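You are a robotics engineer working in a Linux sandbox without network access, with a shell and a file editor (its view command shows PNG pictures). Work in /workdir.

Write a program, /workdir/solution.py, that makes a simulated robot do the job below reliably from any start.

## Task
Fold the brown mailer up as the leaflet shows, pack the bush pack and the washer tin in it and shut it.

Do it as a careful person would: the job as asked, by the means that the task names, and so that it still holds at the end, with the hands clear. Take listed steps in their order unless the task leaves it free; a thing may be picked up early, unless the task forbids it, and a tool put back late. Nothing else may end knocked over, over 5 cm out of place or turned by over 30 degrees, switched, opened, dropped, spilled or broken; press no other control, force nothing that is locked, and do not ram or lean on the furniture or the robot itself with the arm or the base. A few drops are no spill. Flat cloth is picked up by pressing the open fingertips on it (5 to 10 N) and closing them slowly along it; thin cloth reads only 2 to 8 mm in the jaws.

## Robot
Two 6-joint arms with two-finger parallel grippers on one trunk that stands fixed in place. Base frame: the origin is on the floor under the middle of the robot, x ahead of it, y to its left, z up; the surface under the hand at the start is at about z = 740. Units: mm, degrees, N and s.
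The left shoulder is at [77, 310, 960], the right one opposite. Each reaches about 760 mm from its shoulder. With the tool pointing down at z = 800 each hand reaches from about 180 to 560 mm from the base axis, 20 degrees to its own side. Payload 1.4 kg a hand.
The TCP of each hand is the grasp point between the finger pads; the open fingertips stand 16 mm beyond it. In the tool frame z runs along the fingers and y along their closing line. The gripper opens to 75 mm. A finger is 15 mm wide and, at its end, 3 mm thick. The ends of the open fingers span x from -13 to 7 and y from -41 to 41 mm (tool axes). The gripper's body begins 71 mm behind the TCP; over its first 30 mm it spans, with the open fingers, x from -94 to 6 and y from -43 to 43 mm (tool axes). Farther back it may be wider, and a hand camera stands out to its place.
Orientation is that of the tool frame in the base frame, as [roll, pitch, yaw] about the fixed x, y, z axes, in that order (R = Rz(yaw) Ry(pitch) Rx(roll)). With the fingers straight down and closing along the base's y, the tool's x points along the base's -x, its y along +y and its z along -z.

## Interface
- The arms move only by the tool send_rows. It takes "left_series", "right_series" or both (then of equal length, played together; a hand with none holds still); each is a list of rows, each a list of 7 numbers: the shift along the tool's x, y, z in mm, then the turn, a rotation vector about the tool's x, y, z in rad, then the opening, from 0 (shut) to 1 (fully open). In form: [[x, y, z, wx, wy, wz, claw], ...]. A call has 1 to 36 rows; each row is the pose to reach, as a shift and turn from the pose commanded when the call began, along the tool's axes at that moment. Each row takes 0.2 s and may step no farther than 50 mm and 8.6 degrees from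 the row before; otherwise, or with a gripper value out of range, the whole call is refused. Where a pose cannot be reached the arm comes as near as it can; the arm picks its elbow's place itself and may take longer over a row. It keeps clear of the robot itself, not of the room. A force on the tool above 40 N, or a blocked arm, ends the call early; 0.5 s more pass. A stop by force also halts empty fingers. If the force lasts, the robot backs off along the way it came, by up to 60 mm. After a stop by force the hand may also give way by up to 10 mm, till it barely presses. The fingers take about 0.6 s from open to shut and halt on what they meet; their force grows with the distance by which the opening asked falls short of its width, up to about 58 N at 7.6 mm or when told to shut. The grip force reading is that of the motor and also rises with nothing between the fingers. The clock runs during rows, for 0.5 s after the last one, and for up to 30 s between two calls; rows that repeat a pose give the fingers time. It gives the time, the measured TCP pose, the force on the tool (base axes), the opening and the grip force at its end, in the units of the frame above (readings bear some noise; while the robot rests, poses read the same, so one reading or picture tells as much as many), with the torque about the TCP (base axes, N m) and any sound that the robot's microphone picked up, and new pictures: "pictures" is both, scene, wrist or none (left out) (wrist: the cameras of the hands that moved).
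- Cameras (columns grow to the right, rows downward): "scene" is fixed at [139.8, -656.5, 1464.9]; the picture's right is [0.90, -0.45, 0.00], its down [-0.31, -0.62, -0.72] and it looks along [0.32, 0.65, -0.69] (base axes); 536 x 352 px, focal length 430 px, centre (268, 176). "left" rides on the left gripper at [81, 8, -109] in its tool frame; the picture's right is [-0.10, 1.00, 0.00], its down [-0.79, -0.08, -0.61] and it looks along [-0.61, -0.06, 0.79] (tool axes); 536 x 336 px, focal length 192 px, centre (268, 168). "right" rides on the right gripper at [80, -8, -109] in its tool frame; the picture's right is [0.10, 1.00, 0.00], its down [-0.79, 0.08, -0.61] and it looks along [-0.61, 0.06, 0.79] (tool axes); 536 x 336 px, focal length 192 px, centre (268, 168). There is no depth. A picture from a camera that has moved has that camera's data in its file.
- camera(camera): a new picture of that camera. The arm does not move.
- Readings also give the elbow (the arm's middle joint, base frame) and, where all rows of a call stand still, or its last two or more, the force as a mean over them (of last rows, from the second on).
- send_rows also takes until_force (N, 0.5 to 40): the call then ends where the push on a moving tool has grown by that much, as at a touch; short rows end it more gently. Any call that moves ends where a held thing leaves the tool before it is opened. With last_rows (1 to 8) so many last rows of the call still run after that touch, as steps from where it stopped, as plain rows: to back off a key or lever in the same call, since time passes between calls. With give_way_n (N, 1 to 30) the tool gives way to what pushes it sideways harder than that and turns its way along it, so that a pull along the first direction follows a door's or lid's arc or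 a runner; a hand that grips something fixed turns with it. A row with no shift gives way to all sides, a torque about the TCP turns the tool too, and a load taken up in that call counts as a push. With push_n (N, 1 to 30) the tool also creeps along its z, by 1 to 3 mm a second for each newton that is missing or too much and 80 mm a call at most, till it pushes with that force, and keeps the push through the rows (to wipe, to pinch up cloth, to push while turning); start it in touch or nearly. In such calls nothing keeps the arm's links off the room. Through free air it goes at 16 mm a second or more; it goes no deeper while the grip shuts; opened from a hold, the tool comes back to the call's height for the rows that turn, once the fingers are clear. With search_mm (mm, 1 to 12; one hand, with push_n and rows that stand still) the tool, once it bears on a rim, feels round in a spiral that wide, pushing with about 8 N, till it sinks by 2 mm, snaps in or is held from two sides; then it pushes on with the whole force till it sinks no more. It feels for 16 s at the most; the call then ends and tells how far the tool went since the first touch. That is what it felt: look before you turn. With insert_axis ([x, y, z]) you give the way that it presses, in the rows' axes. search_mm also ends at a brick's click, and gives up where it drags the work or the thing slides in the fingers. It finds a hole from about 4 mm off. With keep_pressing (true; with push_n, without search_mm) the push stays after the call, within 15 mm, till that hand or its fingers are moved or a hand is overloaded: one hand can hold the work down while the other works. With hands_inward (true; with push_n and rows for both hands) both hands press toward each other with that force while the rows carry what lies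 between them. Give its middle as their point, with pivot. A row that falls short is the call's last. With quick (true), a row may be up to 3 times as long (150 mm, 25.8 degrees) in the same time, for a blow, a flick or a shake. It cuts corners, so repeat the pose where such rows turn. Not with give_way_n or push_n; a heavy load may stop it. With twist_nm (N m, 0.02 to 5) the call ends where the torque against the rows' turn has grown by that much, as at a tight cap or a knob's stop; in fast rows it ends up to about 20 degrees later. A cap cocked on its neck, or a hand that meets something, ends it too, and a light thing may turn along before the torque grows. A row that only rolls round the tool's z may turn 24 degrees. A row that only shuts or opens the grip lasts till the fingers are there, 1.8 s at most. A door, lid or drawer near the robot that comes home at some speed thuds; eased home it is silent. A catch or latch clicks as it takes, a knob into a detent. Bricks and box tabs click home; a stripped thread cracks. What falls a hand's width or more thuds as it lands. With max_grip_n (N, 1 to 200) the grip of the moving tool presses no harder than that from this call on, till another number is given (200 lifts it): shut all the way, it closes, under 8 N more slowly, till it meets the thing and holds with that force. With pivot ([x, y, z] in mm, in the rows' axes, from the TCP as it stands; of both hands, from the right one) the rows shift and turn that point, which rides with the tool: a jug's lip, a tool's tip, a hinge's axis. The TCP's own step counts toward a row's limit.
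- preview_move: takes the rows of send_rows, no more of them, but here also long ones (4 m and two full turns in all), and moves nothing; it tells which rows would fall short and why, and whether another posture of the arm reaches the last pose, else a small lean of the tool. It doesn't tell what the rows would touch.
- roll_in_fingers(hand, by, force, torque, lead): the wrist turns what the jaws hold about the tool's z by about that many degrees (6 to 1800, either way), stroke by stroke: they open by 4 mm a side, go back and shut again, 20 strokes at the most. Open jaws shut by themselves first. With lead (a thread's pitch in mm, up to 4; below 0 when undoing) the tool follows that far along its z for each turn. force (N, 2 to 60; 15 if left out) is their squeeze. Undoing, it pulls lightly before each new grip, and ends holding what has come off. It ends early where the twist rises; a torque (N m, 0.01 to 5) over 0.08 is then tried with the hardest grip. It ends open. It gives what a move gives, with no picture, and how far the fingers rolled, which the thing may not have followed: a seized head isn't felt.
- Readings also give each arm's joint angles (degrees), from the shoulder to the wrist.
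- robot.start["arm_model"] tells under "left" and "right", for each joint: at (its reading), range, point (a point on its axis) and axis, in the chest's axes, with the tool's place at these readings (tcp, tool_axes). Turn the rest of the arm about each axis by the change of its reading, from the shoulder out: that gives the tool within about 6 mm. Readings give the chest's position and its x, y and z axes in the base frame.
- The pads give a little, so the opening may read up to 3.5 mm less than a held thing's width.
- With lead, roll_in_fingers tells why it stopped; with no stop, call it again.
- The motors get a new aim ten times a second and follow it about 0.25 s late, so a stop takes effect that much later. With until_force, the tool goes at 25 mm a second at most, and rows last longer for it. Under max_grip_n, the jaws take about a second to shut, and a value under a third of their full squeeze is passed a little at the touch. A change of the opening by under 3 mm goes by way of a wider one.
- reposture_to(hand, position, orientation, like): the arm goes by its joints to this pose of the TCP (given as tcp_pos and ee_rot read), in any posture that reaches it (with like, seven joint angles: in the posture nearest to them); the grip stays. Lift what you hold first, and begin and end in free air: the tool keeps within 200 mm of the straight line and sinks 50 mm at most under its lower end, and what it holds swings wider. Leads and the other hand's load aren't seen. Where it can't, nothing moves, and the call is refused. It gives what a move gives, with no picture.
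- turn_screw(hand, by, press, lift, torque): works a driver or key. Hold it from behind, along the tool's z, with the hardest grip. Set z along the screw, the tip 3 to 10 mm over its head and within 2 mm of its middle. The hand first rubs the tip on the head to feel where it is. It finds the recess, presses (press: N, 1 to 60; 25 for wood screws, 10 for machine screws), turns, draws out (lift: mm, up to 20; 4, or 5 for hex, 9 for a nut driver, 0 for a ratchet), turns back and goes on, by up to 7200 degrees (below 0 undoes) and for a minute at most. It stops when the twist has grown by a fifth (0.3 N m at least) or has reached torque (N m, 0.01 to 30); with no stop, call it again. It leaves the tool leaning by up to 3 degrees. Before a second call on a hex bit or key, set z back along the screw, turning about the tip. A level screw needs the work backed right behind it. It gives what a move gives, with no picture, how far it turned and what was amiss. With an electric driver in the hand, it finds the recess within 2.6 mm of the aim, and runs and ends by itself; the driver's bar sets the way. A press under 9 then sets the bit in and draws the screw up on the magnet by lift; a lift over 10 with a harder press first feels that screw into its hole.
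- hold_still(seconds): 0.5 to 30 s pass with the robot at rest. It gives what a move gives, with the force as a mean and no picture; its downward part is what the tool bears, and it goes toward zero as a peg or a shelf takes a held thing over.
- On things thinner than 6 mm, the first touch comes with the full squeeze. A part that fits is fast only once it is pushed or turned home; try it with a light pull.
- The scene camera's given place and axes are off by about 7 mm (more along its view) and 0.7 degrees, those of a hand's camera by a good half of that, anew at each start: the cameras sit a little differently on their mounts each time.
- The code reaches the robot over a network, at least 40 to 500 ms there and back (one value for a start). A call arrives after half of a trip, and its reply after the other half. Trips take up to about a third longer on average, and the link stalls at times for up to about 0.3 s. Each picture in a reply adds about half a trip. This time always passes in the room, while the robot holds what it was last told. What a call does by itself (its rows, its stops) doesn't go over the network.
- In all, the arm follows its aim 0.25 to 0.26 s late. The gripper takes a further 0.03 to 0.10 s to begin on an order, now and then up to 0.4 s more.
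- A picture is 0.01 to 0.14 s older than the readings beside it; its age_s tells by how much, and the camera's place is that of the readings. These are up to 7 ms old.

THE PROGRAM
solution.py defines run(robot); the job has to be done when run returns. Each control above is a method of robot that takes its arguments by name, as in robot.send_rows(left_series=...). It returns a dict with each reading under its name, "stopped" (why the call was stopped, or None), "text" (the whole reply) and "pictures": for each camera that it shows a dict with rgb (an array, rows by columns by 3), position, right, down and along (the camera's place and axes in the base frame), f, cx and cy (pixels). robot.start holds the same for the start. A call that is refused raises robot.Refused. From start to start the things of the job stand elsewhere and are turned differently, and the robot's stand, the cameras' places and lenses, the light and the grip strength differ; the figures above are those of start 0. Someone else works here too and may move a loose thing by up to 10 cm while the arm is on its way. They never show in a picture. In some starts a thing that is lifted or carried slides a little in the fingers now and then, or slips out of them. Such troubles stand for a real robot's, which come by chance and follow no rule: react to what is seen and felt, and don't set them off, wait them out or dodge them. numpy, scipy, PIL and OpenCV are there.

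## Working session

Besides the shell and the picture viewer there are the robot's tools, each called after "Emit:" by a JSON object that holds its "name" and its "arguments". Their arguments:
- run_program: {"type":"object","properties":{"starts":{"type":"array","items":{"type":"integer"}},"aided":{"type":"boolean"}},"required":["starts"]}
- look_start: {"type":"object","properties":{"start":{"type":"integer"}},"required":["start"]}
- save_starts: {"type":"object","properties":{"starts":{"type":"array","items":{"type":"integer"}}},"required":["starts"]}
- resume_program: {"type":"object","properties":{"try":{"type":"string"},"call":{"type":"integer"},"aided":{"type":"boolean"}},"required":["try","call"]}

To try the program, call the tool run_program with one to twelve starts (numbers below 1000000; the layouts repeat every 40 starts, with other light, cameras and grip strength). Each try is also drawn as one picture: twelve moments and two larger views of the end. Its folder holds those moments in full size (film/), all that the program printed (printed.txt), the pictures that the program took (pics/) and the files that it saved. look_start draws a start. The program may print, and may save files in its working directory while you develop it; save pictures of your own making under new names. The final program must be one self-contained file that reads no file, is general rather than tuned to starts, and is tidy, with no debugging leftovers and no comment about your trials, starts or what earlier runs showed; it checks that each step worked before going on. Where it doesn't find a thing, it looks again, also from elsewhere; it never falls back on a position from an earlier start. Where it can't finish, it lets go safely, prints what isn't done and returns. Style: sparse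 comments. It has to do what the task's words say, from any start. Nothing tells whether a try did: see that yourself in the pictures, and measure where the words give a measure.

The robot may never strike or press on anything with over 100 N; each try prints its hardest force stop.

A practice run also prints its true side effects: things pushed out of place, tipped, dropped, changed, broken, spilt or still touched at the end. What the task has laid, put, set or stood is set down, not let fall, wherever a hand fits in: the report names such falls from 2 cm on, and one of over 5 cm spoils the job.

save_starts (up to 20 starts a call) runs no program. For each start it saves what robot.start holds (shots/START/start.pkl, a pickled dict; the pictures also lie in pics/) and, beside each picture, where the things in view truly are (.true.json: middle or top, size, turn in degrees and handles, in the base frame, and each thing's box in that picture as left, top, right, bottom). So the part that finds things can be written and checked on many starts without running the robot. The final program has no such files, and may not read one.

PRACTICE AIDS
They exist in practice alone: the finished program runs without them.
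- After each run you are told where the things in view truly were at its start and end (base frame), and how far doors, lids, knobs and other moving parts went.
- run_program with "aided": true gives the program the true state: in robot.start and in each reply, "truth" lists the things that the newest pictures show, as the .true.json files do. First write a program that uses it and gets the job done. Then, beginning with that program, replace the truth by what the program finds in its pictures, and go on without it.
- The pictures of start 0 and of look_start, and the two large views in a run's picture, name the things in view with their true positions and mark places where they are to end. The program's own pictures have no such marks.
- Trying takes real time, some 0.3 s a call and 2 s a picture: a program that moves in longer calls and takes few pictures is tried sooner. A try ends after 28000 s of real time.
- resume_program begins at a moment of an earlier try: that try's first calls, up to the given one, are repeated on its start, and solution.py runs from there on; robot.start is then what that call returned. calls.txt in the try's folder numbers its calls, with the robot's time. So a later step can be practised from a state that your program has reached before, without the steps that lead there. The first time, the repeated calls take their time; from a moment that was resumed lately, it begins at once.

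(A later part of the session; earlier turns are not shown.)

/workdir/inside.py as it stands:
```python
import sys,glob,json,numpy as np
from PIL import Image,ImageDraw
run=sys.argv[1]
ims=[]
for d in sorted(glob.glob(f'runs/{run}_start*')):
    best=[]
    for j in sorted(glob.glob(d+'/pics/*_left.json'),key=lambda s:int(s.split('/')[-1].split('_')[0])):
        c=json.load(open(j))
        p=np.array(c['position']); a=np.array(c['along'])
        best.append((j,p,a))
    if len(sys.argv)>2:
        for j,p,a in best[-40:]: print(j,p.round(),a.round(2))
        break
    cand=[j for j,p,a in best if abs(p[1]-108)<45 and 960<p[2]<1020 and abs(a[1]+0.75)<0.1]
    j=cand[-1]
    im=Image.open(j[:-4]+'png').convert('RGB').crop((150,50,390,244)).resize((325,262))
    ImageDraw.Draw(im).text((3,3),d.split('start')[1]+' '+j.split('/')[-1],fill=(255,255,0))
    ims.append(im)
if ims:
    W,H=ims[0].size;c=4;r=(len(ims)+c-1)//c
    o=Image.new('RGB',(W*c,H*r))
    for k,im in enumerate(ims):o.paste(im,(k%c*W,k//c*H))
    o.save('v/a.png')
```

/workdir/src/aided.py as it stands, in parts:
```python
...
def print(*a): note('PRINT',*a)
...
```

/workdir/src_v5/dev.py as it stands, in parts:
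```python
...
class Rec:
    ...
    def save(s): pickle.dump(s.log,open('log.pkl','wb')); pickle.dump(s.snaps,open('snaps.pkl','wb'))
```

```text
truly, parts that move: brown mailer left back ear turns from 90 (shut) to 0 (open) degrees: 0 at the start, -34.8 to 154.6 on the way, 89.5 at the end; brown mailer left lid wing turns from 90 (shut) to 0 (open) degrees: 0 at the start, 0 to 158.1 on the way, 93.7 at the end; brown mailer left outer wall turns from 90 (shut) to 0 (open) degrees: -0 at the start, -0.3 to 90.4 on the way, 89.7 at the end; brown mailer left wall top turns from 90 (shut) to 0 (open) degrees: -0 at the start, -0.7 to 98.7 on the way, 79.8 at the end; brown mailer back wall turns from 90 (shut) to 0 (open) degrees: -0 at the start, -0 to 149.8 on the way, 90.3 at the end; brown mailer left inner wall turns from 90 (shut) to 0 (open) degrees: -0 at the start, -0 to 116.8 on the way, 99.5 at the end; brown mailer lid turns from 90 (shut) to 0 (open) degrees: -0 at the start, -1.6 to 96.6 on the way, 92.1 at the end; brown mailer left front ear turns from 90 (shut) to 0 (open) degrees: -0 at the start, -29.7 to 161.2 on the way, 89.5 at the end
The mailer is folded, packed and shut.

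start 359: the program ran to its end; ended at 753 s after 435 calls; force stops 0; side effects: none; picture: runs/079_start359/film.png
truly, at the start (base frame, mm): brown mailer middle [432.0, 118.0, 741.0], turned -8.0 degrees; bush pack middle [599.0, 381.0, 750.0], turned -66.0 degrees; brown mailer inside top [432.0, 121.0, 743.0], turned -8.0 degrees; washer tin middle [311.0, -242.0, 749.0], turned -154.0 degrees; brown mailer left front ear middle [313.0, 48.0, 741.0], turned to -0.0 degrees (shut 90.0, open 0.0); brown mailer front wall middle [421.0, 32.0, 741.0], turned to 0.0 degrees (shut 90.0, open 0.0); brown mailer left wall top middle [276.0, 138.0, 741.0], turned to -0.0 degrees (shut 90.0, open 0.0); brown mailer left outer wall middle [312.0, 134.0, 741.0], turned to -0.0 degrees (shut 90.0, open 0.0); brown mailer left inner wall middle [242.0, 143.0, 741.0], turned to -0.0 degrees (shut 90.0, open 0.0); sealing sleeve middle [373.0, 510.0, 749.0], turned -90.0 degrees; sealing sleeve middle [369.0, 570.0, 749.0], turned -90.0 degrees; blanking slide middle [441.0, 615.0, 799.0], turned -90.0 degrees; sealing sleeve middle [373.0, 630.0, 749.0], turned -90.0 degrees; test nipple middle [442.0, 530.0, 766.0], turned -90.0 degrees; brown mailer left back ear middle [335.0, 216.0, 741.0], turned to 0.0 degrees (shut 90.0, open 0.0); brown mailer right front ear middle [529.0, 19.0, 741.0], turned to -0.0 degrees (shut 90.0, open 0.0)
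truly, at the end (base frame, mm): brown mailer middle [372.0, -2.0, 741.0], turned -86.0 degrees; bush pack middle [599.0, 381.0, 750.0], turned -66.0 degrees; brown mailer inside top [376.0, -1.0, 743.0], turned -86.0 degrees; washer tin middle [498.0, -300.0, 749.0], turned -80.0 degrees; brown mailer left lid wing middle [427.0, 103.0, 859.0], turned to 0.0 degrees (shut 90.0, open 0.0); brown mailer left inner wall middle [359.0, 190.0, 742.0], turned to 0.4 degrees (shut 90.0, open 0.0); brown mailer right lid wing middle [440.0, -99.0, 859.0], turned to 0.2 degrees (shut 90.0, open 0.0); brown mailer left wall top middle [362.0, 155.0, 742.0], turned to -0.3 degrees (shut 90.0, open 0.0); brown mailer right wall top middle [377.0, -87.0, 808.0], turned to 69.6 degrees (shut 90.0, open 0.0); brown mailer left outer wall middle [364.0, 119.0, 742.0], turned to 0.5 degrees (shut 90.0, open 0.0); brown mailer left front ear middle [336.0, 79.0, 773.0], turned to 95.5 degrees (shut 90.0, open 0.0); brown mailer left back ear middle [399.0, 84.0, 774.0], turned to 92.4 degrees (shut 90.0, open 0.0); brown mailer right outer wall middle [377.0, -90.0, 774.0], turned to 89.8 degrees (shut 90.0, open 0.0); brown mailer right inner wall middle [377.0, -83.0, 777.0], turned to 108.6 degrees (shut 90.0, open 0.0); sealing sleeve middle [373.0, 510.0, 749.0], turned -90.0 degrees; brown mailer right back ear middle [409.0, -85.0, 774.0], turned to 89.5 degrees (shut 90.0, open 0.0)
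truly, parts that move: brown mailer left front ear turns from 90 (shut) to 0 (open) degrees: -0 at the start, -14.4 to 161 on the way, 95.5 at the end; brown mailer front wall turns from 90 (shut) to 0 (open) degrees: 0 at the start, -0.1 to 143.4 on the way, 89.6 at the end; brown mailer left wall top turns from 90 (shut) to 0 (open) degrees: -0 at the start, -0.7 to -0 on the way, -0.3 at the end; brown mailer left outer wall turns from 90 (shut) to 0 (open) degrees: -0 at the start, -0.3 to 9.3 on the way, 0.5 at the end; brown mailer left inner wall turns from 90 (shut) to 0 (open) degrees: -0 at the start, -0 to 0.8 on the way, 0.4 at the end; brown mailer left back ear turns from 90 (shut) to 0 (open) degrees: 0 at the start, -29.2 to 156.1 on the way, 92.4 at the end; brown mailer right front ear turns from 90 (shut) to 0 (open) degrees: -0 at the start, -14.4 to 161 on the way, 89.5 at the end; brown mailer left lid wing turns from 90 (shut) to 0 (open) degrees: 0 at the start, 0 to 0 on the way, 0 at the end
Stopped (could not click the right tabs home). Not done: lock the side walls, pack the items, fold the flaps, shut the lid.

start 343: the program ran to its end; ended at 1171 s after 523 calls; force stops 0; side effects: none; picture: runs/079_start343/film.png
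truly, at the start (base frame, mm): brown mailer middle [471.0, 49.0, 741.0], turned -147.0 degrees; bush pack middle [334.0, 475.0, 750.0], turned 52.0 degrees; brown mailer inside top [474.0, 46.0, 743.0], turned -147.0 degrees; washer tin middle [502.0, -260.0, 749.0], turned -100.0 degrees; brown mailer right inner wall middle [311.0, -56.0, 741.0], turned to 0.0 degrees (shut 90.0, open 0.0); brown mailer right wall top middle [340.0, -37.0, 741.0], turned to 0.0 degrees (shut 90.0, open 0.0); brown mailer right outer wall middle [370.0, -17.0, 741.0], turned to -0.0 degrees (shut 90.0, open 0.0); brown mailer right back ear middle [427.0, -82.0, 741.0], turned to 0.0 degrees (shut 90.0, open 0.0); sealing sleeve middle [423.0, 560.0, 749.0], turned -90.0 degrees; sealing sleeve middle [419.0, 620.0, 749.0], turned -90.0 degrees; brown mailer right front ear middle [334.0, 61.0, 741.0], turned to -0.0 degrees (shut 90.0, open 0.0); sealing sleeve middle [423.0, 680.0, 749.0], turned -90.0 degrees; brown mailer right lid wing middle [481.0, -150.0, 741.0], turned to 0.0 degrees (shut 90.0, open 0.0); blanking slide middle [491.0, 665.0, 799.0], turned -90.0 degrees; test nipple middle [492.0, 580.0, 766.0], turned -90.0 degrees; brown mailer back wall middle [519.0, -23.0, 741.0], turned to -0.0 degrees (shut 90.0, open 0.0)
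truly, at the end (base frame, mm): brown mailer right wall top middle [353.0, -82.0, 807.0], turned to 81.9 degrees (shut 90.0, open 0.0); brown mailer left wall top middle [353.0, 89.0, 807.0], turned to 80.3 degrees (shut 90.0, open 0.0); brown mailer right outer wall middle [353.0, -85.0, 774.0], turned to 89.6 degrees (shut 90.0, open 0.0); brown mailer left outer wall middle [353.0, 92.0, 774.0], turned to 89.6 degrees (shut 90.0, open 0.0); brown mailer right inner wall middle [353.0, -78.0, 775.0], turned to 97.4 degrees (shut 90.0, open 0.0); brown mailer left inner wall middle [353.0, 85.0, 776.0], turned to 98.9 degrees (shut 90.0, open 0.0); brown mailer lid middle [354.0, 3.0, 804.0], turned to 91.5 degrees (shut 90.0, open 0.0); sealing sleeve middle [423.0, 560.0, 749.0], turned -90.0 degrees; brown mailer front wall middle [299.0, 3.0, 774.0], turned to 89.4 degrees (shut 90.0, open 0.0); test nipple middle [492.0, 580.0, 766.0], turned -90.0 degrees; sealing sleeve middle [419.0, 620.0, 749.0], turned -90.0 degrees; test nipple middle [540.0, 580.0, 766.0], turned -90.0 degrees; nipple holder middle [540.0, 580.0, 750.0], turned -90.0 degrees; blanking slide middle [491.0, 665.0, 799.0], turned -90.0 degrees; test nipple middle [588.0, 580.0, 766.0], turned -90.0 degrees; sealing sleeve middle [423.0, 680.0, 749.0], turned -90.0 degrees
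truly, parts that move: brown mailer right inner wall turns from 90 (shut) to 0 (open) degrees: 0 at the start, 0 to 121.4 on the way, 97.4 at the end; brown mailer right wall top turns from 90 (shut) to 0 (open) degrees: 0 at the start, 0 to 99.2 on the way, 81.9 at the end; brown mailer right outer wall turns from 90 (shut) to 0 (open) degrees: -0 at the start, -0 to 90.4 on the way, 89.6 at the end; brown mailer right back ear turns from 90 (shut) to 0 (open) degrees: 0 at the start, -34.6 to 150.8 on the way, 89.5 at the end; brown mailer right front ear turns from 90 (shut) to 0 (open) degrees: -0 at the start, -28.2 to 162 on the way, 89.5 at the end; brown mailer right lid wing turns from 90 (shut) to 0 (open) degrees: 0 at the start, 0 to 162.7 on the way, 95.2 at the end; brown mailer back wall turns from 90 (shut) to 0 (open) degrees: -0 at the start, -0 to 149.8 on the way, 91 at the end; brown mailer front wall turns from 90 (shut) to 0 (open) degrees: 0 at the start, 0 to 148.6 on the way, 89.4 at the end
The mailer is folded, packed and shut.

start 344: the program ran to its end; ended at 1132 s after 604 calls; force stops 0; side effects: none; picture: runs/079_start344/film.png
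truly, at the start (base frame, mm): brown mailer middle [522.0, 10.0, 741.0], turned 129.0 degrees; bush pack middle [535.0, 319.0, 750.0], turned 118.0 degrees; brown mailer inside top [519.0, 7.0, 743.0], turned 129.0 degrees; washer tin middle [624.0, -246.0, 749.0], turned 139.0 degrees; sealing sleeve middle [473.0, 560.0, 749.0], turned -90.0 degrees; sealing sleeve middle [469.0, 620.0, 749.0], turned -90.0 degrees; sealing sleeve middle [473.0, 680.0, 749.0], turned -90.0 degrees; test nipple middle [542.0, 580.0, 766.0], turned -90.0 degrees; blanking slide middle [541.0, 665.0, 799.0], turned -90.0 degrees; test nipple middle [590.0, 580.0, 766.0], turned -90.0 degrees; blanking slide middle [589.0, 665.0, 799.0], turned -90.0 degrees; nipple holder middle [590.0, 580.0, 750.0], turned -90.0 degrees; slide holder middle [590.0, 665.0, 755.0], turned -90.0 degrees; test nipple middle [638.0, 580.0, 766.0], turned -90.0 degrees; blanking slide middle [637.0, 665.0, 799.0], turned -90.0 degrees; brown mailer left lid wing middle [451.0, -176.0, 741.0], turned to 0.0 degrees (shut 90.0, open 0.0)
truly, at the end (base frame, mm): brown mailer left wall top middle [366.0, 89.0, 807.0], turned to 79.8 degrees (shut 90.0, open 0.0); brown mailer right wall top middle [367.0, -81.0, 807.0], turned to 82.3 degrees (shut 90.0, open 0.0); brown mailer left outer wall middle [366.0, 92.0, 774.0], turned to 89.7 degrees (shut 90.0, open 0.0); brown mailer right outer wall middle [367.0, -85.0, 774.0], turned to 89.6 degrees (shut 90.0, open 0.0); brown mailer left inner wall middle [366.0, 85.0, 776.0], turned to 99.4 degrees (shut 90.0, open 0.0); brown mailer right inner wall middle [367.0, -77.0, 775.0], turned to 97.0 degrees (shut 90.0, open 0.0); brown mailer lid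 middle [367.0, 4.0, 804.0], turned to 91.5 degrees (shut 90.0, open 0.0); brown mailer front wall middle [312.0, 4.0, 774.0], turned to 89.4 degrees (shut 90.0, open 0.0); sealing sleeve middle [473.0, 560.0, 749.0], turned -90.0 degrees; test nipple middle [542.0, 580.0, 766.0], turned -90.0 degrees; sealing sleeve middle [469.0, 620.0, 749.0], turned -90.0 degrees; test nipple middle [590.0, 580.0, 766.0], turned -90.0 degrees; nipple holder middle [590.0, 580.0, 750.0], turned -90.0 degrees
truly, parts that move: brown mailer left lid wing turns from 90 (shut) to 0 (open) degrees: 0 at the start, 0 to 159.6 on the way, 94.3 at the end; brown mailer right inner wall turns from 90 (shut) to 0 (open) degrees: 0 at the start, 0 to 121.1 on the way, 97 at the end; brown mailer right wall top turns from 90 (shut) to 0 (open) degrees: 0 at the start, 0 to 98.9 on the way, 82.3 at the end; brown mailer right outer wall turns from 90 (shut) to 0 (open) degrees: -0 at the start, -0.3 to 90.4 on the way, 89.6 at the end; brown mailer right front ear turns from 90 (shut) to 0 (open) degrees: -0 at the start, -22.4 to 161.7 on the way, 89.5 at the end; brown mailer right back ear turns from 90 (shut) to 0 (open) degrees: 0 at the start, -37.5 to 149.6 on the way, 89.5 at the end; brown mailer right lid wing turns from 90 (shut) to 0 (open) degrees: 0 at the start, 0 to 159.6 on the way, 93.7 at the end; brown mailer tuck flap turns from 90 (shut) to 0 (open) degrees: -0 at the start, -0 to 119.8 on the way, 88.1 at the end
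While trying to pack the bush pack: the bush pack is not where it was
The mailer is folded, packed and shut.

start 351: the program ran to its end; ended at 1185 s after 647 calls; force stops 0; side effects: none; picture: runs/079_start351/film.png
truly, at the start (base frame, mm): brown mailer middle [396.0, 80.0, 741.0], turned 139.0 degrees; bush pack middle [411.0, 294.0, 750.0], turned 4.0 degrees; brown mailer inside top [393.0, 77.0, 743.0], turned 139.0 degrees; washer tin middle [391.0, -323.0, 749.0], turned -137.0 degrees; brown mailer right front ear middle [370.0, 215.0, 741.0], turned to -0.0 degrees (shut 90.0, open 0.0); brown mailer right outer wall middle [305.0, 160.0, 741.0], turned to -0.0 degrees (shut 90.0, open 0.0); brown mailer right wall top middle [278.0, 183.0, 741.0], turned to 0.0 degrees (shut 90.0, open 0.0); brown mailer right inner wall middle [252.0, 207.0, 741.0], turned to 0.0 degrees (shut 90.0, open 0.0); brown mailer front wall middle [453.0, 144.0, 741.0], turned to 0.0 degrees (shut 90.0, open 0.0); brown mailer lid middle [283.0, -49.0, 741.0], turned to -0.0 degrees (shut 90.0, open 0.0); brown mailer right back ear middle [258.0, 88.0, 741.0], turned to 0.0 degrees (shut 90.0, open 0.0); brown mailer tuck flap middle [229.0, -110.0, 741.0], turned to -0.0 degrees (shut 90.0, open 0.0); brown mailer right lid wing middle [207.0, 18.0, 741.0], turned to 0.0 degrees (shut 90.0, open 0.0); brown mailer left lid wing middle [359.0, -116.0, 741.0], turned to 0.0 degrees (shut 90.0, open 0.0); brown mailer back wall middle [339.0, 15.0, 741.0], turned to -0.0 degrees (shut 90.0, open 0.0); brown mailer left back ear middle [421.0, -56.0, 741.0], turned to 0.0 degrees (shut 90.0, open 0.0)
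truly, at the end (base frame, mm): brown mailer middle [350.0, -3.0, 741.0], turned -90.0 degrees; brown mailer left wall top middle [351.0, 82.0, 807.0], turned to 80.4 degrees (shut 90.0, open 0.0); brown mailer right wall top middle [350.0, -88.0, 807.0], turned to 82.2 degrees (shut 90.0, open 0.0); brown mailer left outer wall middle [351.0, 86.0, 774.0], turned to 89.6 degrees (shut 90.0, open 0.0); brown mailer right outer wall middle [350.0, -91.0, 774.0], turned to 89.6 degrees (shut 90.0, open 0.0); brown mailer left inner wall middle [351.0, 79.0, 776.0], turned to 98.8 degrees (shut 90.0, open 0.0); brown mailer right inner wall middle [350.0, -84.0, 775.0], turned to 97.1 degrees (shut 90.0, open 0.0); sealing sleeve middle [323.0, 510.0, 749.0], turned -90.0 degrees; test nipple middle [392.0, 530.0, 766.0], turned -90.0 degrees; test nipple middle [440.0, 530.0, 766.0], turned -90.0 degrees; nipple holder middle [440.0, 530.0, 750.0], turned -90.0 degrees; test nipple middle [488.0, 530.0, 766.0], turned -90.0 degrees; brown mailer lid middle [351.0, -3.0, 804.0], turned to 91.8 degrees (shut 90.0, open 0.0); brown mailer front wall middle [296.0, -3.0, 774.0], turned to 89.7 degrees (shut 90.0, open 0.0); brown mailer back wall middle [404.0, -3.0, 774.0], turned to 90.7 degrees (shut 90.0, open 0.0); blanking slide middle [439.0, 615.0, 799.0], turned -90.0 degrees
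truly, parts that move: brown mailer right front ear turns from 90 (shut) to 0 (open) degrees: -0 at the start, -25.3 to 161.5 on the way, 89.5 at the end; brown mailer right outer wall turns from 90 (shut) to 0 (open) degrees: -0 at the start, -0 to 90.4 on the way, 89.6 at the end; brown mailer right wall top turns from 90 (shut) to 0 (open) degrees: 0 at the start, 0 to 99 on the way, 82.2 at the end; brown mailer right inner wall turns from 90 (shut) to 0 (open) degrees: 0 at the start, -0.1 to 120.5 on the way, 97.1 at the end; brown mailer front wall turns from 90 (shut) to 0 (open) degrees: 0 at the start, -0.1 to 147.2 on the way, 89.7 at the end; brown mailer lid turns from 90 (shut) to 0 (open) degrees: -0 at the start, -1.7 to 95 on the way, 91.8 at the end; brown mailer right back ear turns from 90 (shut) to 0 (open) degrees: 0 at the start, -37.2 to 149.5 on the way, 89.5 at the end; brown mailer tuck flap turns from 90 (shut) to 0 (open) degrees: -0 at the start, -0 to 120.6 on the way, 87.8 at the end
The mailer is folded, packed and shut.

start 349: the program ran to its end; ended at 1117 s after 550 calls; force stops 0; side effects: none; picture: runs/079_start349/film.png
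truly, at the start (base frame, mm): brown mailer middle [469.0, 156.0, 741.0], turned 174.0 degrees; bush pack middle [384.0, 404.0, 750.0], turned -17.0 degrees; brown mailer inside top [468.0, 152.0, 743.0], turned 174.0 degrees; washer tin middle [653.0, -224.0, 749.0], turned 97.0 degrees; brown mailer right front ear middle [369.0, 251.0, 741.0], turned to -0.0 degrees (shut 90.0, open 0.0); brown mailer right inner wall middle [278.0, 175.0, 741.0], turned to 0.0 degrees (shut 90.0, open 0.0); brown mailer right wall top middle [313.0, 171.0, 741.0], turned to 0.0 degrees (shut 90.0, open 0.0); brown mailer right outer wall middle [348.0, 168.0, 741.0], turned to -0.0 degrees (shut 90.0, open 0.0); brown mailer front wall middle [477.0, 242.0, 741.0], turned to 0.0 degrees (shut 90.0, open 0.0); brown mailer right back ear middle [352.0, 82.0, 741.0], turned to 0.0 degrees (shut 90.0, open 0.0); brown mailer back wall middle [460.0, 70.0, 741.0], turned to -0.0 degrees (shut 90.0, open 0.0); brown mailer right lid wing middle [351.0, -5.0, 741.0], turned to 0.0 degrees (shut 90.0, open 0.0); sealing sleeve middle [373.0, 560.0, 749.0], turned -90.0 degrees; brown mailer left front ear middle [585.0, 230.0, 741.0], turned to -0.0 degrees (shut 90.0, open 0.0); brown mailer tuck flap middle [444.0, -95.0, 741.0], turned to -0.0 degrees (shut 90.0, open 0.0); brown mailer left outer wall middle [589.0, 144.0, 741.0], turned to -0.0 degrees (shut 90.0, open 0.0)
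truly, at the end (base frame, mm): brown mailer left wall top middle [362.0, 89.0, 807.0], turned to 79.8 degrees (shut 90.0, open 0.0); brown mailer right wall top middle [366.0, -81.0, 807.0], turned to 79.8 degrees (shut 90.0, open 0.0); brown mailer left outer wall middle [362.0, 92.0, 774.0], turned to 89.7 degrees (shut 90.0, open 0.0); brown mailer left inner wall middle [362.0, 85.0, 776.0], turned to 99.4 degrees (shut 90.0, open 0.0); brown mailer right outer wall middle [366.0, -85.0, 774.0], turned to 89.7 degrees (shut 90.0, open 0.0); brown mailer right inner wall middle [366.0, -78.0, 776.0], turned to 99.5 degrees (shut 90.0, open 0.0); sealing sleeve middle [373.0, 560.0, 749.0], turned -90.0 degrees; brown mailer lid middle [364.0, 4.0, 804.0], turned to 91.4 degrees (shut 90.0, open 0.0); test nipple middle [442.0, 580.0, 766.0], turned -90.0 degrees; brown mailer front wall middle [309.0, 2.0, 774.0], turned to 89.2 degrees (shut 90.0, open 0.0); test nipple middle [490.0, 580.0, 766.0], turned -90.0 degrees; nipple holder middle [490.0, 580.0, 750.0], turned -90.0 degrees; sealing sleeve middle [369.0, 620.0, 749.0], turned -90.0 degrees; test nipple middle [538.0, 580.0, 766.0], turned -90.0 degrees; blanking slide middle [441.0, 665.0, 799.0], turned -90.0 degrees; blanking slide middle [489.0, 665.0, 799.0], turned -90.0 degrees
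truly, parts that move: brown mailer right front ear turns from 90 (shut) to 0 (open) degrees: -0 at the start, -27.8 to 161.4 on the way, 89.5 at the end; brown mailer right inner wall turns from 90 (shut) to 0 (open) degrees: 0 at the start, 0 to 111.4 on the way, 99.5 at the end; brown mailer right wall top turns from 90 (shut) to 0 (open) degrees: 0 at the start, -0.1 to 98.9 on the way, 79.8 at the end; brown mailer right outer wall turns from 90 (shut) to 0 (open) degrees: -0 at the start, -0 to 90.4 on the way, 89.7 at the end; brown mailer front wall turns from 90 (shut) to 0 (open) degrees: 0 at the start, 0 to 148.5 on the way, 89.2 at the end; brown mailer right back ear turns from 90 (shut) to 0 (open) degrees: 0 at the start, -27.7 to 153.8 on the way, 89.5 at the end; brown mailer back wall turns from 90 (shut) to 0 (open) degrees: -0 at the start, -0 to 147.7 on the way, 91.2 at the end; brown mailer right lid wing turns from 90 (shut) to 0 (open) degrees: 0 at the start, 0 to 160.5 on the way, 95 at the end
The mailer is folded, packed and shut.

start 323: the program ran to its end; ended at 943 s after 496 calls; force stops 0; side effects: none; picture: runs/079_start323/film.png
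truly, at the start (base frame, mm): brown mailer middle [445.0, -16.0, 741.0], turned -63.0 degrees; bush pack middle [500.0, 292.0, 750.0], turned 149.0 degrees; brown mailer inside top [448.0, -14.0, 743.0], turned -63.0 degrees; washer tin middle [390.0, -335.0, 749.0], turned -16.0 degrees; brown mailer right front ear middle [419.0, -152.0, 741.0], turned to -0.0 degrees (shut 90.0, open 0.0); brown mailer front wall middle [368.0, -56.0, 741.0], turned to 0.0 degrees (shut 90.0, open 0.0); brown mailer right outer wall middle [501.0, -123.0, 741.0], turned to -0.0 degrees (shut 90.0, open 0.0); brown mailer right wall top middle [517.0, -155.0, 741.0], turned to 0.0 degrees (shut 90.0, open 0.0); brown mailer right inner wall middle [533.0, -187.0, 741.0], turned to 0.0 degrees (shut 90.0, open 0.0); brown mailer left front ear middle [319.0, 41.0, 741.0], turned to -0.0 degrees (shut 90.0, open 0.0); brown mailer left wall top middle [373.0, 123.0, 741.0], turned to 0.0 degrees (shut 90.0, open 0.0); brown mailer left inner wall middle [356.0, 155.0, 741.0], turned to 0.0 degrees (shut 90.0, open 0.0); brown mailer left outer wall middle [389.0, 91.0, 741.0], turned to -0.0 degrees (shut 90.0, open 0.0); brown mailer right back ear middle [571.0, -73.0, 741.0], turned to 0.0 degrees (shut 90.0, open 0.0); brown mailer back wall middle [522.0, 24.0, 741.0], turned to -0.0 degrees (shut 90.0, open 0.0); brown mailer left back ear middle [470.0, 120.0, 741.0], turned to 0.0 degrees (shut 90.0, open 0.0)
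truly, at the end (base frame, mm): sealing sleeve middle [423.0, 410.0, 749.0], turned -90.0 degrees; brown mailer right wall top middle [349.0, -84.0, 807.0], turned to 80.1 degrees (shut 90.0, open 0.0); brown mailer left wall top middle [352.0, 87.0, 807.0], turned to 79.6 degrees (shut 90.0, open 0.0); sealing sleeve middle [419.0, 470.0, 749.0], turned -90.0 degrees; test nipple middle [492.0, 430.0, 766.0], turned -90.0 degrees; brown mailer right outer wall middle [349.0, -87.0, 774.0], turned to 89.7 degrees (shut 90.0, open 0.0); brown mailer left outer wall middle [352.0, 90.0, 774.0], turned to 89.7 degrees (shut 90.0, open 0.0); brown mailer right inner wall middle [349.0, -80.0, 776.0], turned to 99.2 degrees (shut 90.0, open 0.0); brown mailer left inner wall middle [352.0, 83.0, 776.0], turned to 99.6 degrees (shut 90.0, open 0.0); blanking slide middle [491.0, 515.0, 799.0], turned -90.0 degrees; test nipple middle [540.0, 430.0, 766.0], turned -90.0 degrees; sealing sleeve middle [423.0, 530.0, 749.0], turned -90.0 degrees; nipple holder middle [540.0, 430.0, 750.0], turned -90.0 degrees; blanking slide middle [539.0, 515.0, 799.0], turned -90.0 degrees; brown mailer lid middle [350.0, 2.0, 804.0], turned to 91.4 degrees (shut 90.0, open 0.0); test nipple middle [588.0, 430.0, 766.0], turned -90.0 degrees
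truly, parts that move: brown mailer right front ear turns from 90 (shut) to 0 (open) degrees: -0 at the start, -27.8 to 161.4 on the way, 89.5 at the end; brown mailer front wall turns from 90 (shut) to 0 (open) degrees: 0 at the start, 0 to 148 on the way, 89.2 at the end; brown mailer right outer wall turns from 90 (shut) to 0 (open) degrees: -0 at the start, -0 to 90.4 on the way, 89.7 at the end; brown mailer right wall top turns from 90 (shut) to 0 (open) degrees: 0 at the start, 0 to 99.1 on the way, 80.1 at the end; brown mailer right inner wall turns from 90 (shut) to 0 (open) degrees: 0 at the start, -0.1 to 110.4 on the way, 99.2 at the end; brown mailer left front ear turns from 90 (shut) to 0 (open) degrees: -0 at the start, -27.8 to 161.5 on the way, 89.5 at the end; brown mailer left wall top turns from 90 (shut) to 0 (open) degrees: 0 at the start, -0.7 to 98.9 on the way, 79.6 at the end; brown mailer left inner wall turns from 90 (shut) to 0 (open) degrees: 0 at the start, 0 to 116.4 on the way, 99.6 at the end
The mailer is folded, packed and shut.

start 329: the program ran to its end; ended at 986 s after 566 calls; force stops 0; side effects: none; picture: runs/079_start329/film.png
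truly, at the start (base frame, mm): brown mailer middle [440.0, -103.0, 741.0], turned -8.0 degrees; bush pack middle [332.0, 187.0, 750.0], turned 151.0 degrees; brown mailer inside top [440.0, -99.0, 743.0], turned -8.0 degrees; washer tin middle [656.0, -267.0, 749.0], turned -63.0 degrees; brown mailer left front ear middle [320.0, -172.0, 741.0], turned to -0.0 degrees (shut 90.0, open 0.0); brown mailer left outer wall middle [320.0, -86.0, 741.0], turned to -0.0 degrees (shut 90.0, open 0.0); brown mailer left wall top middle [284.0, -80.0, 741.0], turned to -0.0 degrees (shut 90.0, open 0.0); brown mailer left back ear middle [344.0, -3.0, 741.0], turned to 0.0 degrees (shut 90.0, open 0.0); brown mailer left lid wing middle [364.0, 81.0, 741.0], turned to 0.0 degrees (shut 90.0, open 0.0); brown mailer left inner wall middle [250.0, -75.0, 741.0], turned to -0.0 degrees (shut 90.0, open 0.0); brown mailer front wall middle [427.0, -188.0, 741.0], turned to 0.0 degrees (shut 90.0, open 0.0); brown mailer lid middle [464.0, 67.0, 741.0], turned to -0.0 degrees (shut 90.0, open 0.0); brown mailer back wall middle [452.0, -17.0, 741.0], turned to -0.0 degrees (shut 90.0, open 0.0); brown mailer tuck flap middle [476.0, 147.0, 741.0], turned to -0.0 degrees (shut 90.0, open 0.0); brown mailer right front ear middle [535.0, -203.0, 741.0], turned to -0.0 degrees (shut 90.0, open 0.0); brown mailer right outer wall middle [559.0, -120.0, 741.0], turned to -0.0 degrees (shut 90.0, open 0.0)
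truly, at the end (base frame, mm): brown mailer right wall top middle [354.0, -84.0, 807.0], turned to 79.9 degrees (shut 90.0, open 0.0); brown mailer left wall top middle [351.0, 87.0, 807.0], turned to 82.0 degrees (shut 90.0, open 0.0); brown mailer right outer wall middle [355.0, -87.0, 774.0], turned to 89.7 degrees (shut 90.0, open 0.0); brown mailer right inner wall middle [354.0, -80.0, 776.0], turned to 99.3 degrees (shut 90.0, open 0.0); brown mailer left outer wall middle [351.0, 90.0, 774.0], turned to 89.6 degrees (shut 90.0, open 0.0); brown mailer left inner wall middle [351.0, 83.0, 775.0], turned to 97.3 degrees (shut 90.0, open 0.0); sealing sleeve middle [423.0, 510.0, 749.0], turned -90.0 degrees; test nipple middle [492.0, 530.0, 766.0], turned -90.0 degrees; brown mailer lid middle [353.0, 2.0, 804.0], turned to 91.4 degrees (shut 90.0, open 0.0); sealing sleeve middle [419.0, 570.0, 749.0], turned -90.0 degrees; brown mailer front wall middle [299.0, 1.0, 774.0], turned to 89.3 degrees (shut 90.0, open 0.0); test nipple middle [540.0, 530.0, 766.0], turned -90.0 degrees; nipple holder middle [540.0, 530.0, 750.0], turned -90.0 degrees; blanking slide middle [491.0, 615.0, 799.0], turned -90.0 degrees; test nipple middle [588.0, 530.0, 766.0], turned -90.0 degrees; sealing sleeve middle [423.0, 630.0, 749.0], turned -90.0 degrees
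truly, parts that move: brown mailer left front ear turns from 90 (shut) to 0 (open) degrees: -0 at the start, -23.3 to 161.6 on the way, 89.5 at the end; brown mailer left outer wall turns from 90 (shut) to 0 (open) degrees: -0 at the start, -0.4 to 90.4 on the way, 89.6 at the end; brown mailer left wall top turns from 90 (shut) to 0 (open) degrees: -0 at the start, -0.6 to 98.1 on the way, 82 at the end; brown mailer left back ear turns from 90 (shut) to 0 (open) degrees: 0 at the start, -24.3 to 156.2 on the way, 89.5 at the end; brown mailer left lid wing turns from 90 (shut) to 0 (open) degrees: 0 at the start, 0 to 155.6 on the way, 92.2 at the end; brown mailer left inner wall turns from 90 (shut) to 0 (open) degrees: -0 at the start, -0 to 121.1 on the way, 97.3 at the end; brown mailer front wall turns from 90 (shut) to 0 (open) degrees: 0 at the start, 0 to 146.5 on the way, 89.3 at the end; brown mailer lid turns from 90 (shut) to 0 (open) degrees: -0 at the start, -1.8 to 91.6 on the way, 91.4 at the end
The mailer is folded, packed and shut.

start 333: the program ran to its end; ended at 973 s after 547 calls; force stops 2, the hardest at 47 N; side effects: none; picture: runs/079_start333/film.png
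truly, at the start (base frame, mm): brown mailer middle [413.0, 30.0, 741.0], turned -120.0 degrees; bush pack middle [579.0, 247.0, 750.0], turned -175.0 degrees; brown mailer inside top [417.0, 28.0, 743.0], turned -120.0 degrees; washer tin middle [516.0, -239.0, 749.0], turned 93.0 degrees; sealing sleeve middle [423.0, 510.0, 749.0], turned -90.0 degrees; sealing sleeve middle [419.0, 570.0, 749.0], turned -90.0 degrees; sealing sleeve middle [423.0, 630.0, 749.0], turned -90.0 degrees; test nipple middle [492.0, 530.0, 766.0], turned -90.0 degrees; blanking slide middle [491.0, 615.0, 799.0], turned -90.0 degrees; test nipple middle [540.0, 530.0, 766.0], turned -90.0 degrees; blanking slide middle [539.0, 615.0, 799.0], turned -90.0 degrees; nipple holder middle [540.0, 530.0, 750.0], turned -90.0 degrees; slide holder middle [540.0, 615.0, 755.0], turned -90.0 degrees; test nipple middle [588.0, 530.0, 766.0], turned -90.0 degrees; blanking slide middle [587.0, 615.0, 799.0], turned -90.0 degrees; brown mailer left front ear middle [395.0, 167.0, 741.0], turned to -0.0 degrees (shut 90.0, open 0.0)
truly, at the end (base frame, mm): brown mailer right wall top middle [303.0, -89.0, 807.0], turned to 79.7 degrees (shut 90.0, open 0.0); brown mailer left wall top middle [307.0, 81.0, 807.0], turned to 80.1 degrees (shut 90.0, open 0.0); brown mailer right outer wall middle [303.0, -92.0, 774.0], turned to 89.7 degrees (shut 90.0, open 0.0); brown mailer right inner wall middle [303.0, -85.0, 776.0], turned to 99.6 degrees (shut 90.0, open 0.0); brown mailer right lid wing middle [305.0, -79.0, 780.0], turned to 93.4 degrees (shut 90.0, open 0.0); brown mailer left outer wall middle [308.0, 85.0, 774.0], turned to 89.7 degrees (shut 90.0, open 0.0); brown mailer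 left inner wall middle [307.0, 78.0, 776.0], turned to 99.1 degrees (shut 90.0, open 0.0); sealing sleeve middle [423.0, 510.0, 749.0], turned -90.0 degrees; brown mailer lid middle [306.0, -4.0, 804.0], turned to 91.3 degrees (shut 90.0, open 0.0); test nipple middle [492.0, 530.0, 766.0], turned -90.0 degrees; sealing sleeve middle [419.0, 570.0, 749.0], turned -90.0 degrees; brown mailer tuck flap middle [254.0, -2.0, 773.0], turned to 88.3 degrees (shut 90.0, open 0.0); brown mailer front wall middle [251.0, -2.0, 774.0], turned to 89.2 degrees (shut 90.0, open 0.0); test nipple middle [540.0, 530.0, 766.0], turned -90.0 degrees; nipple holder middle [540.0, 530.0, 750.0], turned -90.0 degrees; blanking slide middle [491.0, 615.0, 799.0], turned -90.0 degrees
truly, parts that move: brown mailer left front ear turns from 90 (shut) to 0 (open) degrees: -0 at the start, -24.7 to 161.2 on the way, 89.5 at the end; brown mailer right inner wall turns from 90 (shut) to 0 (open) degrees: 0 at the start, 0 to 114.4 on the way, 99.6 at the end; brown mailer right wall top turns from 90 (shut) to 0 (open) degrees: 0 at the start, 0 to 99.1 on the way, 79.7 at the end; brown mailer right back ear turns from 90 (shut) to 0 (open) degrees: 0 at the start, -33.6 to 152.4 on the way, 89.5 at the end; brown mailer right outer wall turns from 90 (shut) to 0 (open) degrees: -0 at the start, -0 to 90.4 on the way, 89.7 at the end; brown mailer right lid wing turns from 90 (shut) to 0 (open) degrees: 0 at the start, 0 to 158.7 on the way, 93.4 at the end; brown mailer left inner wall turns from 90 (shut) to 0 (open) degrees: 0 at the start, 0 to 115.5 on the way, 99.1 at the end; brown mailer left wall top turns from 90 (shut) to 0 (open) degrees: 0 at the start, -0.6 to 98.8 on the way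, 80.1 at the end
While trying to tuck the lid in: stopped in row 6 (right hand): the force on the tool passed its limit at 47 N (the readings are from after the stop); the commanded pose is now the measured one
The mailer is folded, packed and shut.

start 326: the program ran to its end; ended at 1311 s after 610 calls; force stops 0; side effects: none; picture: runs/079_start326/film.png
truly, at the start (base frame, mm): brown mailer middle [345.0, -165.0, 741.0], turned -9.0 degrees; bush pack middle [417.0, 262.0, 750.0], turned -114.0 degrees; brown mailer inside top [345.0, -161.0, 743.0], turned -9.0 degrees; washer tin middle [368.0, -505.0, 749.0], turned 47.0 degrees; blanking slide middle [341.0, 465.0, 799.0], turned -90.0 degrees; test nipple middle [342.0, 380.0, 766.0], turned -90.0 degrees; blanking slide middle [389.0, 465.0, 799.0], turned -90.0 degrees; test nipple middle [390.0, 380.0, 766.0], turned -90.0 degrees; sealing sleeve middle [273.0, 360.0, 749.0], turned -90.0 degrees; sealing sleeve middle [269.0, 420.0, 749.0], turned -90.0 degrees; nipple holder middle [390.0, 380.0, 750.0], turned -90.0 degrees; blanking slide middle [437.0, 465.0, 799.0], turned -90.0 degrees; test nipple middle [438.0, 380.0, 766.0], turned -90.0 degrees; sealing sleeve middle [273.0, 480.0, 749.0], turned -90.0 degrees; slide holder middle [390.0, 465.0, 755.0], turned -90.0 degrees; brown mailer front wall middle [331.0, -250.0, 741.0], turned to 0.0 degrees (shut 90.0, open 0.0)
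truly, at the end (base frame, mm): test nipple middle [342.0, 380.0, 766.0], turned -90.0 degrees; test nipple middle [390.0, 380.0, 766.0], turned -90.0 degrees; sealing sleeve middle [273.0, 360.0, 749.0], turned -90.0 degrees; blanking slide middle [341.0, 465.0, 799.0], turned -90.0 degrees; nipple holder middle [390.0, 380.0, 750.0], turned -90.0 degrees; blanking slide middle [389.0, 465.0, 799.0], turned -90.0 degrees; test nipple middle [438.0, 380.0, 766.0], turned -90.0 degrees; sealing sleeve middle [269.0, 420.0, 749.0], turned -90.0 degrees; blanking slide middle [437.0, 465.0, 799.0], turned -90.0 degrees; brown mailer left wall top middle [352.0, 89.0, 807.0], turned to 81.2 degrees (shut 90.0, open 0.0); slide holder middle [390.0, 465.0, 755.0], turned -90.0 degrees; brown mailer right wall top middle [364.0, -81.0, 807.0], turned to 79.7 degrees (shut 90.0, open 0.0); brown mailer left outer wall middle [352.0, 92.0, 774.0], turned to 89.6 degrees (shut 90.0, open 0.0); sealing sleeve middle [273.0, 480.0, 749.0], turned -90.0 degrees; brown mailer left inner wall middle [353.0, 85.0, 776.0], turned to 98.0 degrees (shut 90.0, open 0.0); brown mailer right outer wall middle [364.0, -85.0, 774.0], turned to 89.7 degrees (shut 90.0, open 0.0)
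truly, parts that move: brown mailer front wall turns from 90 (shut) to 0 (open) degrees: 0 at the start, -0.1 to 146.8 on the way, 89.9 at the end; brown mailer left front ear turns from 90 (shut) to 0 (open) degrees: -0 at the start, -24 to 161.1 on the way, 89.5 at the end; brown mailer right front ear turns from 90 (shut) to 0 (open) degrees: -0 at the start, -24 to 161.2 on the way, 89.5 at the end; brown mailer left outer wall turns from 90 (shut) to 0 (open) degrees: -0 at the start, -0.4 to 90.4 on the way, 89.6 at the end; brown mailer right outer wall turns from 90 (shut) to 0 (open) degrees: -0 at the start, -0 to 90.4 on the way, 89.7 at the end; brown mailer right wall top turns from 90 (shut) to 0 (open) degrees: 0 at the start, -0.1 to 98.7 on the way, 79.7 at the end; brown mailer tuck flap turns from 90 (shut) to 0 (open) degrees: -0 at the start, -0 to 121 on the way, 87.6 at the end; brown mailer back wall turns from 90 (shut) to 0 (open) degrees: -0 at the start, -0.1 to 149.8 on the way, 90.6 at the end
The mailer is folded, packed and shut.
```

```bash
cd /workdir; cat > ends.py <<'E'
import glob,sys,subprocess
from PIL import Image,ImageDraw
r=sys.argv[1];subprocess.run(['python3','inside.py',r]);ins=Image.open('v/a.png').copy()
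ims=[]
for k,d in enumerate(sorted(glob.glob(f'runs/{r}_start*'))):
    row=[ins.crop((k%4*325+50,k//4*262,k%4*325+290,k//4*262+205)).resize((220,190))]
    for side,box in(('left',(100,0,285,175)),('right',(265,0,450,175))):
        f=sorted(glob.glob(d+f'/pics/*_{side}.png'),key=lambda s:int(s.split('/')[-1].split('_')[0]))[-1]
        row.append(Image.open(f).convert('RGB').crop(box).resize((220,190),Image.LANCZOS).point(lambda v:int(255*(v/255)**0.7)))
    for im in row: ImageDraw.Draw(im).text((3,176),d.split('start')[1],fill=(255,0,0)); ims.append(im)
o=Image.new('RGB',(220*6,190*((len(ims)+5)//6)))
for k,im in enumerate(ims):o.paste(im,(k%6*220,k//6*190))
o.save('v/a.png')
E
python3 ends.py 079; grep . runs/079*/printed.txt | cut -c14-210
```

```text
t323/printed.txt:The mailer is folded, packed and shut.
t326/printed.txt:The mailer is folded, packed and shut.
t329/printed.txt:The mailer is folded, packed and shut.
t330/printed.txt:The mailer is folded, packed and shut.
t333/printed.txt:While trying to tuck the lid in: stopped in row 6 (right hand): the force on the tool passed its limit at 47 N (the readings are from after the stop); the commanded pose is now the
t333/printed.txt:The mailer is folded, packed and shut.
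t336/printed.txt:The mailer is folded, packed and shut.
t343/printed.txt:The mailer is folded, packed and shut.
t344/printed.txt:While trying to pack the bush pack: the bush pack is not where it was
t344/printed.txt:The mailer is folded, packed and shut.
t349/printed.txt:The mailer is folded, packed and shut.
t351/printed.txt:The mailer is folded, packed and shut.
t356/printed.txt:While trying to move the washer tin out of the way: stopped in row 7 (right hand): the held thing left the tool; the commanded pose is now the measured one
t356/printed.txt:The mailer is folded, packed and shut.
t359/printed.txt:Stopped (could not click the right tabs home). Not done: lock the side walls, pack the items, fold the flaps, shut the lid.Traceback (most recent call last):
  File "/workdir/inside.py", line 15, in <module>
    j=cand[-1]
      ~~~~^^^^
IndexError: list index out of range
```

View /workdir/v/a.png

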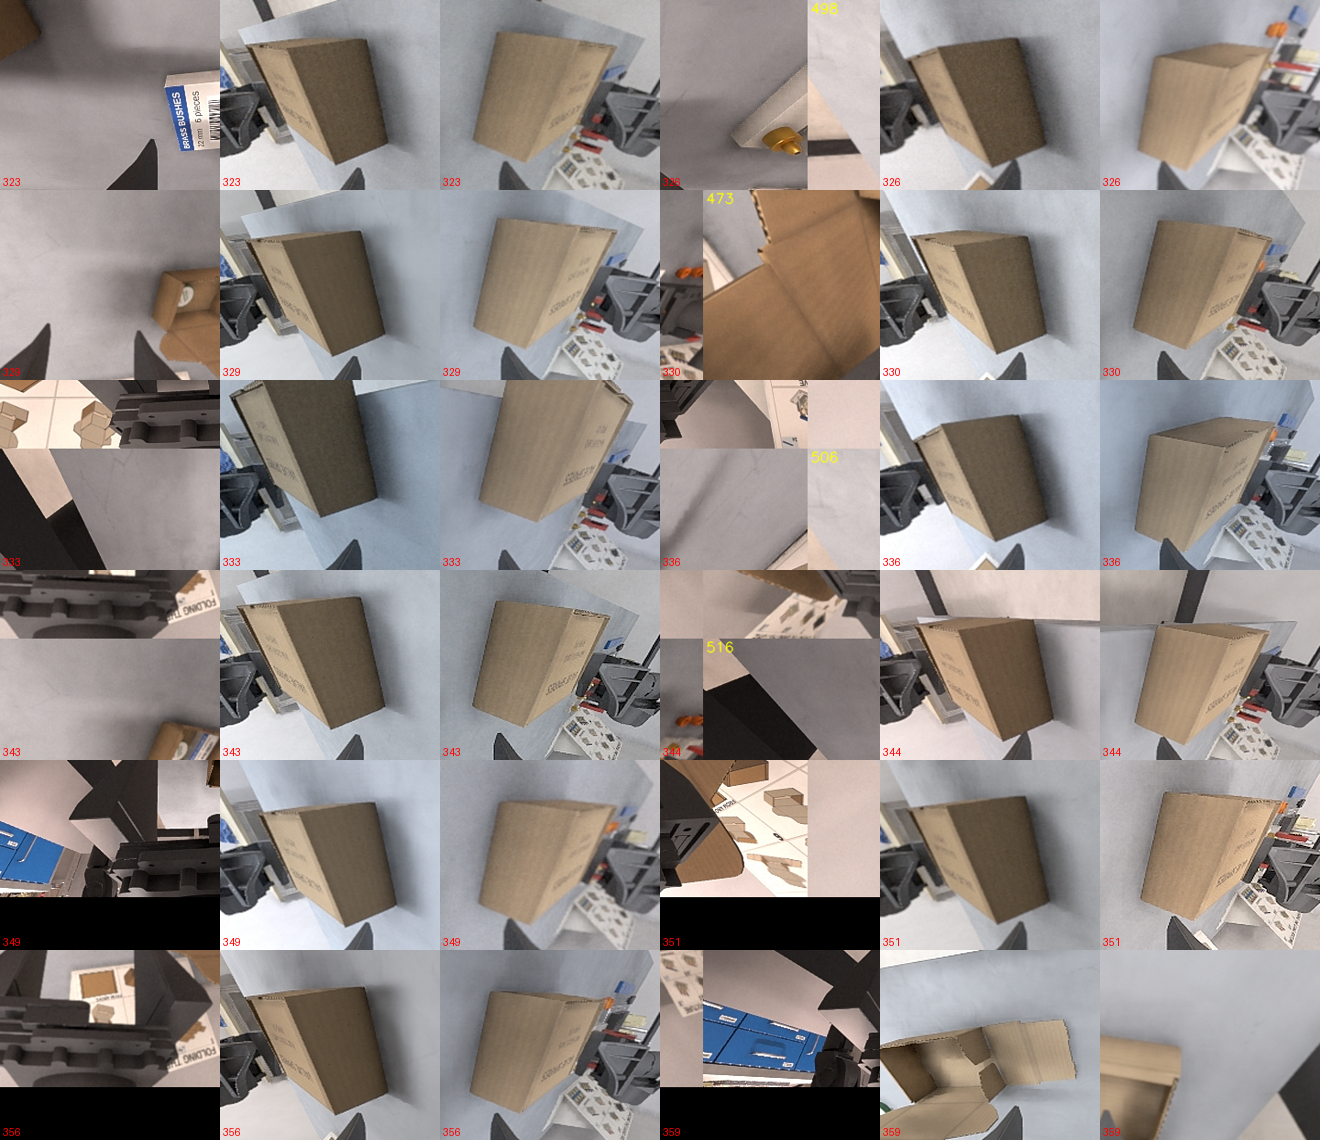

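```bash
cd /workdir && cp -r src src_v6 && cp solution.py solution_v6.py && sed -i 's/    j=cand\[-1\]/    j=(cand or [best[-1][0]])[-1]/' inside.py && python3 inside.py 079 && python3 - <<'E'
import glob
from PIL import Image,ImageDraw
a=Image.open('v/a.png').resize((866,524))
key=lambda s:int(s.split('/')[-1].split('_')[0])
calls=[l.split() for l in open('runs/079_start333/calls.txt')]
cams=[c[0] for c in calls if c[-1]=='camera'];fs=sorted(glob.glob('runs/079_start333/pics/*.png'),key=key)
print(' '.join(f'{c[0]}:{c[1]}{c[-1][0]}' for c in calls[-85:-25] if c[-1]!='camera'))
o=Image.new('RGB',(1340,524+2*168));o.paste(a,(0,0))
for k,(n,f) in enumerate(list(zip(cams[::-1],fs[::-1]))[12:22][::-1]):
    im=Image.open(f).convert('RGB').resize((268,168));ImageDraw.Draw(im).text((3,3),'333 call '+n,fill=(255,0,0));o.paste(im,(k%5*268,524+k//5*168))
f=sorted(glob.glob('runs/079_start359/pics/*_left.png'),key=key)[-1];o.paste(Image.open(f).convert('RGB').crop((60,40,300,170)).resize((474,257)),(866,0))
f=sorted(glob.glob('runs/079_start359/pics/*_right.png'),key=key)[-1];o.paste(Image.open(f).convert('RGB').resize((426,267)),(866,257))
o.save('v/a.png')
calls=[l.split() for l in open('runs/079_start359/calls.txt')]
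print(' '.join(f'{c[0]}:{c[1]}{c[-1][0]}' for c in calls[-115:-55] if c[-1]!='camera'))
E
```

```text
463:830.1r 464:831.2h 467:835.6s 468:836.6h 471:840.8s 472:846.4s 473:847.2r 474:848.3h 477:850.6s 478:851.7h 481:854.0s 482:860.9s 483:861.9s 484:862.9s 485:864.0s 486:864.9s 487:865.9s 488:866.9s 489:867.7s 490:869.7s 491:871.3s 492:872.3s 493:875.7s 494:876.5r 495:878.9s 496:881.5s 497:882.3r 498:883.4h 501:885.8s 502:886.9h 505:889.2s 506:896.6s 507:898.2s 508:899.7s 509:900.5s 510:902.5s 511:905.5s 512:918.1h 513:920.1s 514:923.3s 515:924.2r 516:925.0r 517:926.1h 520:928.4s 521:929.4h
321:537.8s 322:541.1s 323:549.6h 324:554.4s 325:555.2r 326:560.0s 327:560.8r 328:561.8h 331:566.2s 332:567.3h 335:572.0s 336:575.8s 337:576.8h 338:581.6s 339:582.4r 340:587.2s 341:588.0r 342:589.1h 345:593.4s 346:594.4h 349:598.4s 350:600.2s 351:602.5s 352:608.3s 353:612.1s 354:614.8s 355:624.6s 356:627.5s 357:632.8s 358:636.7s 359:638.2s 360:640.6s 361:641.4r 362:646.2s 363:647.0r 364:648.1h 367:651.9s 368:652.9h 371:659.5s 372:660.4r 373:661.4h 376:665.0s 377:666.1h 380:672.9s
```

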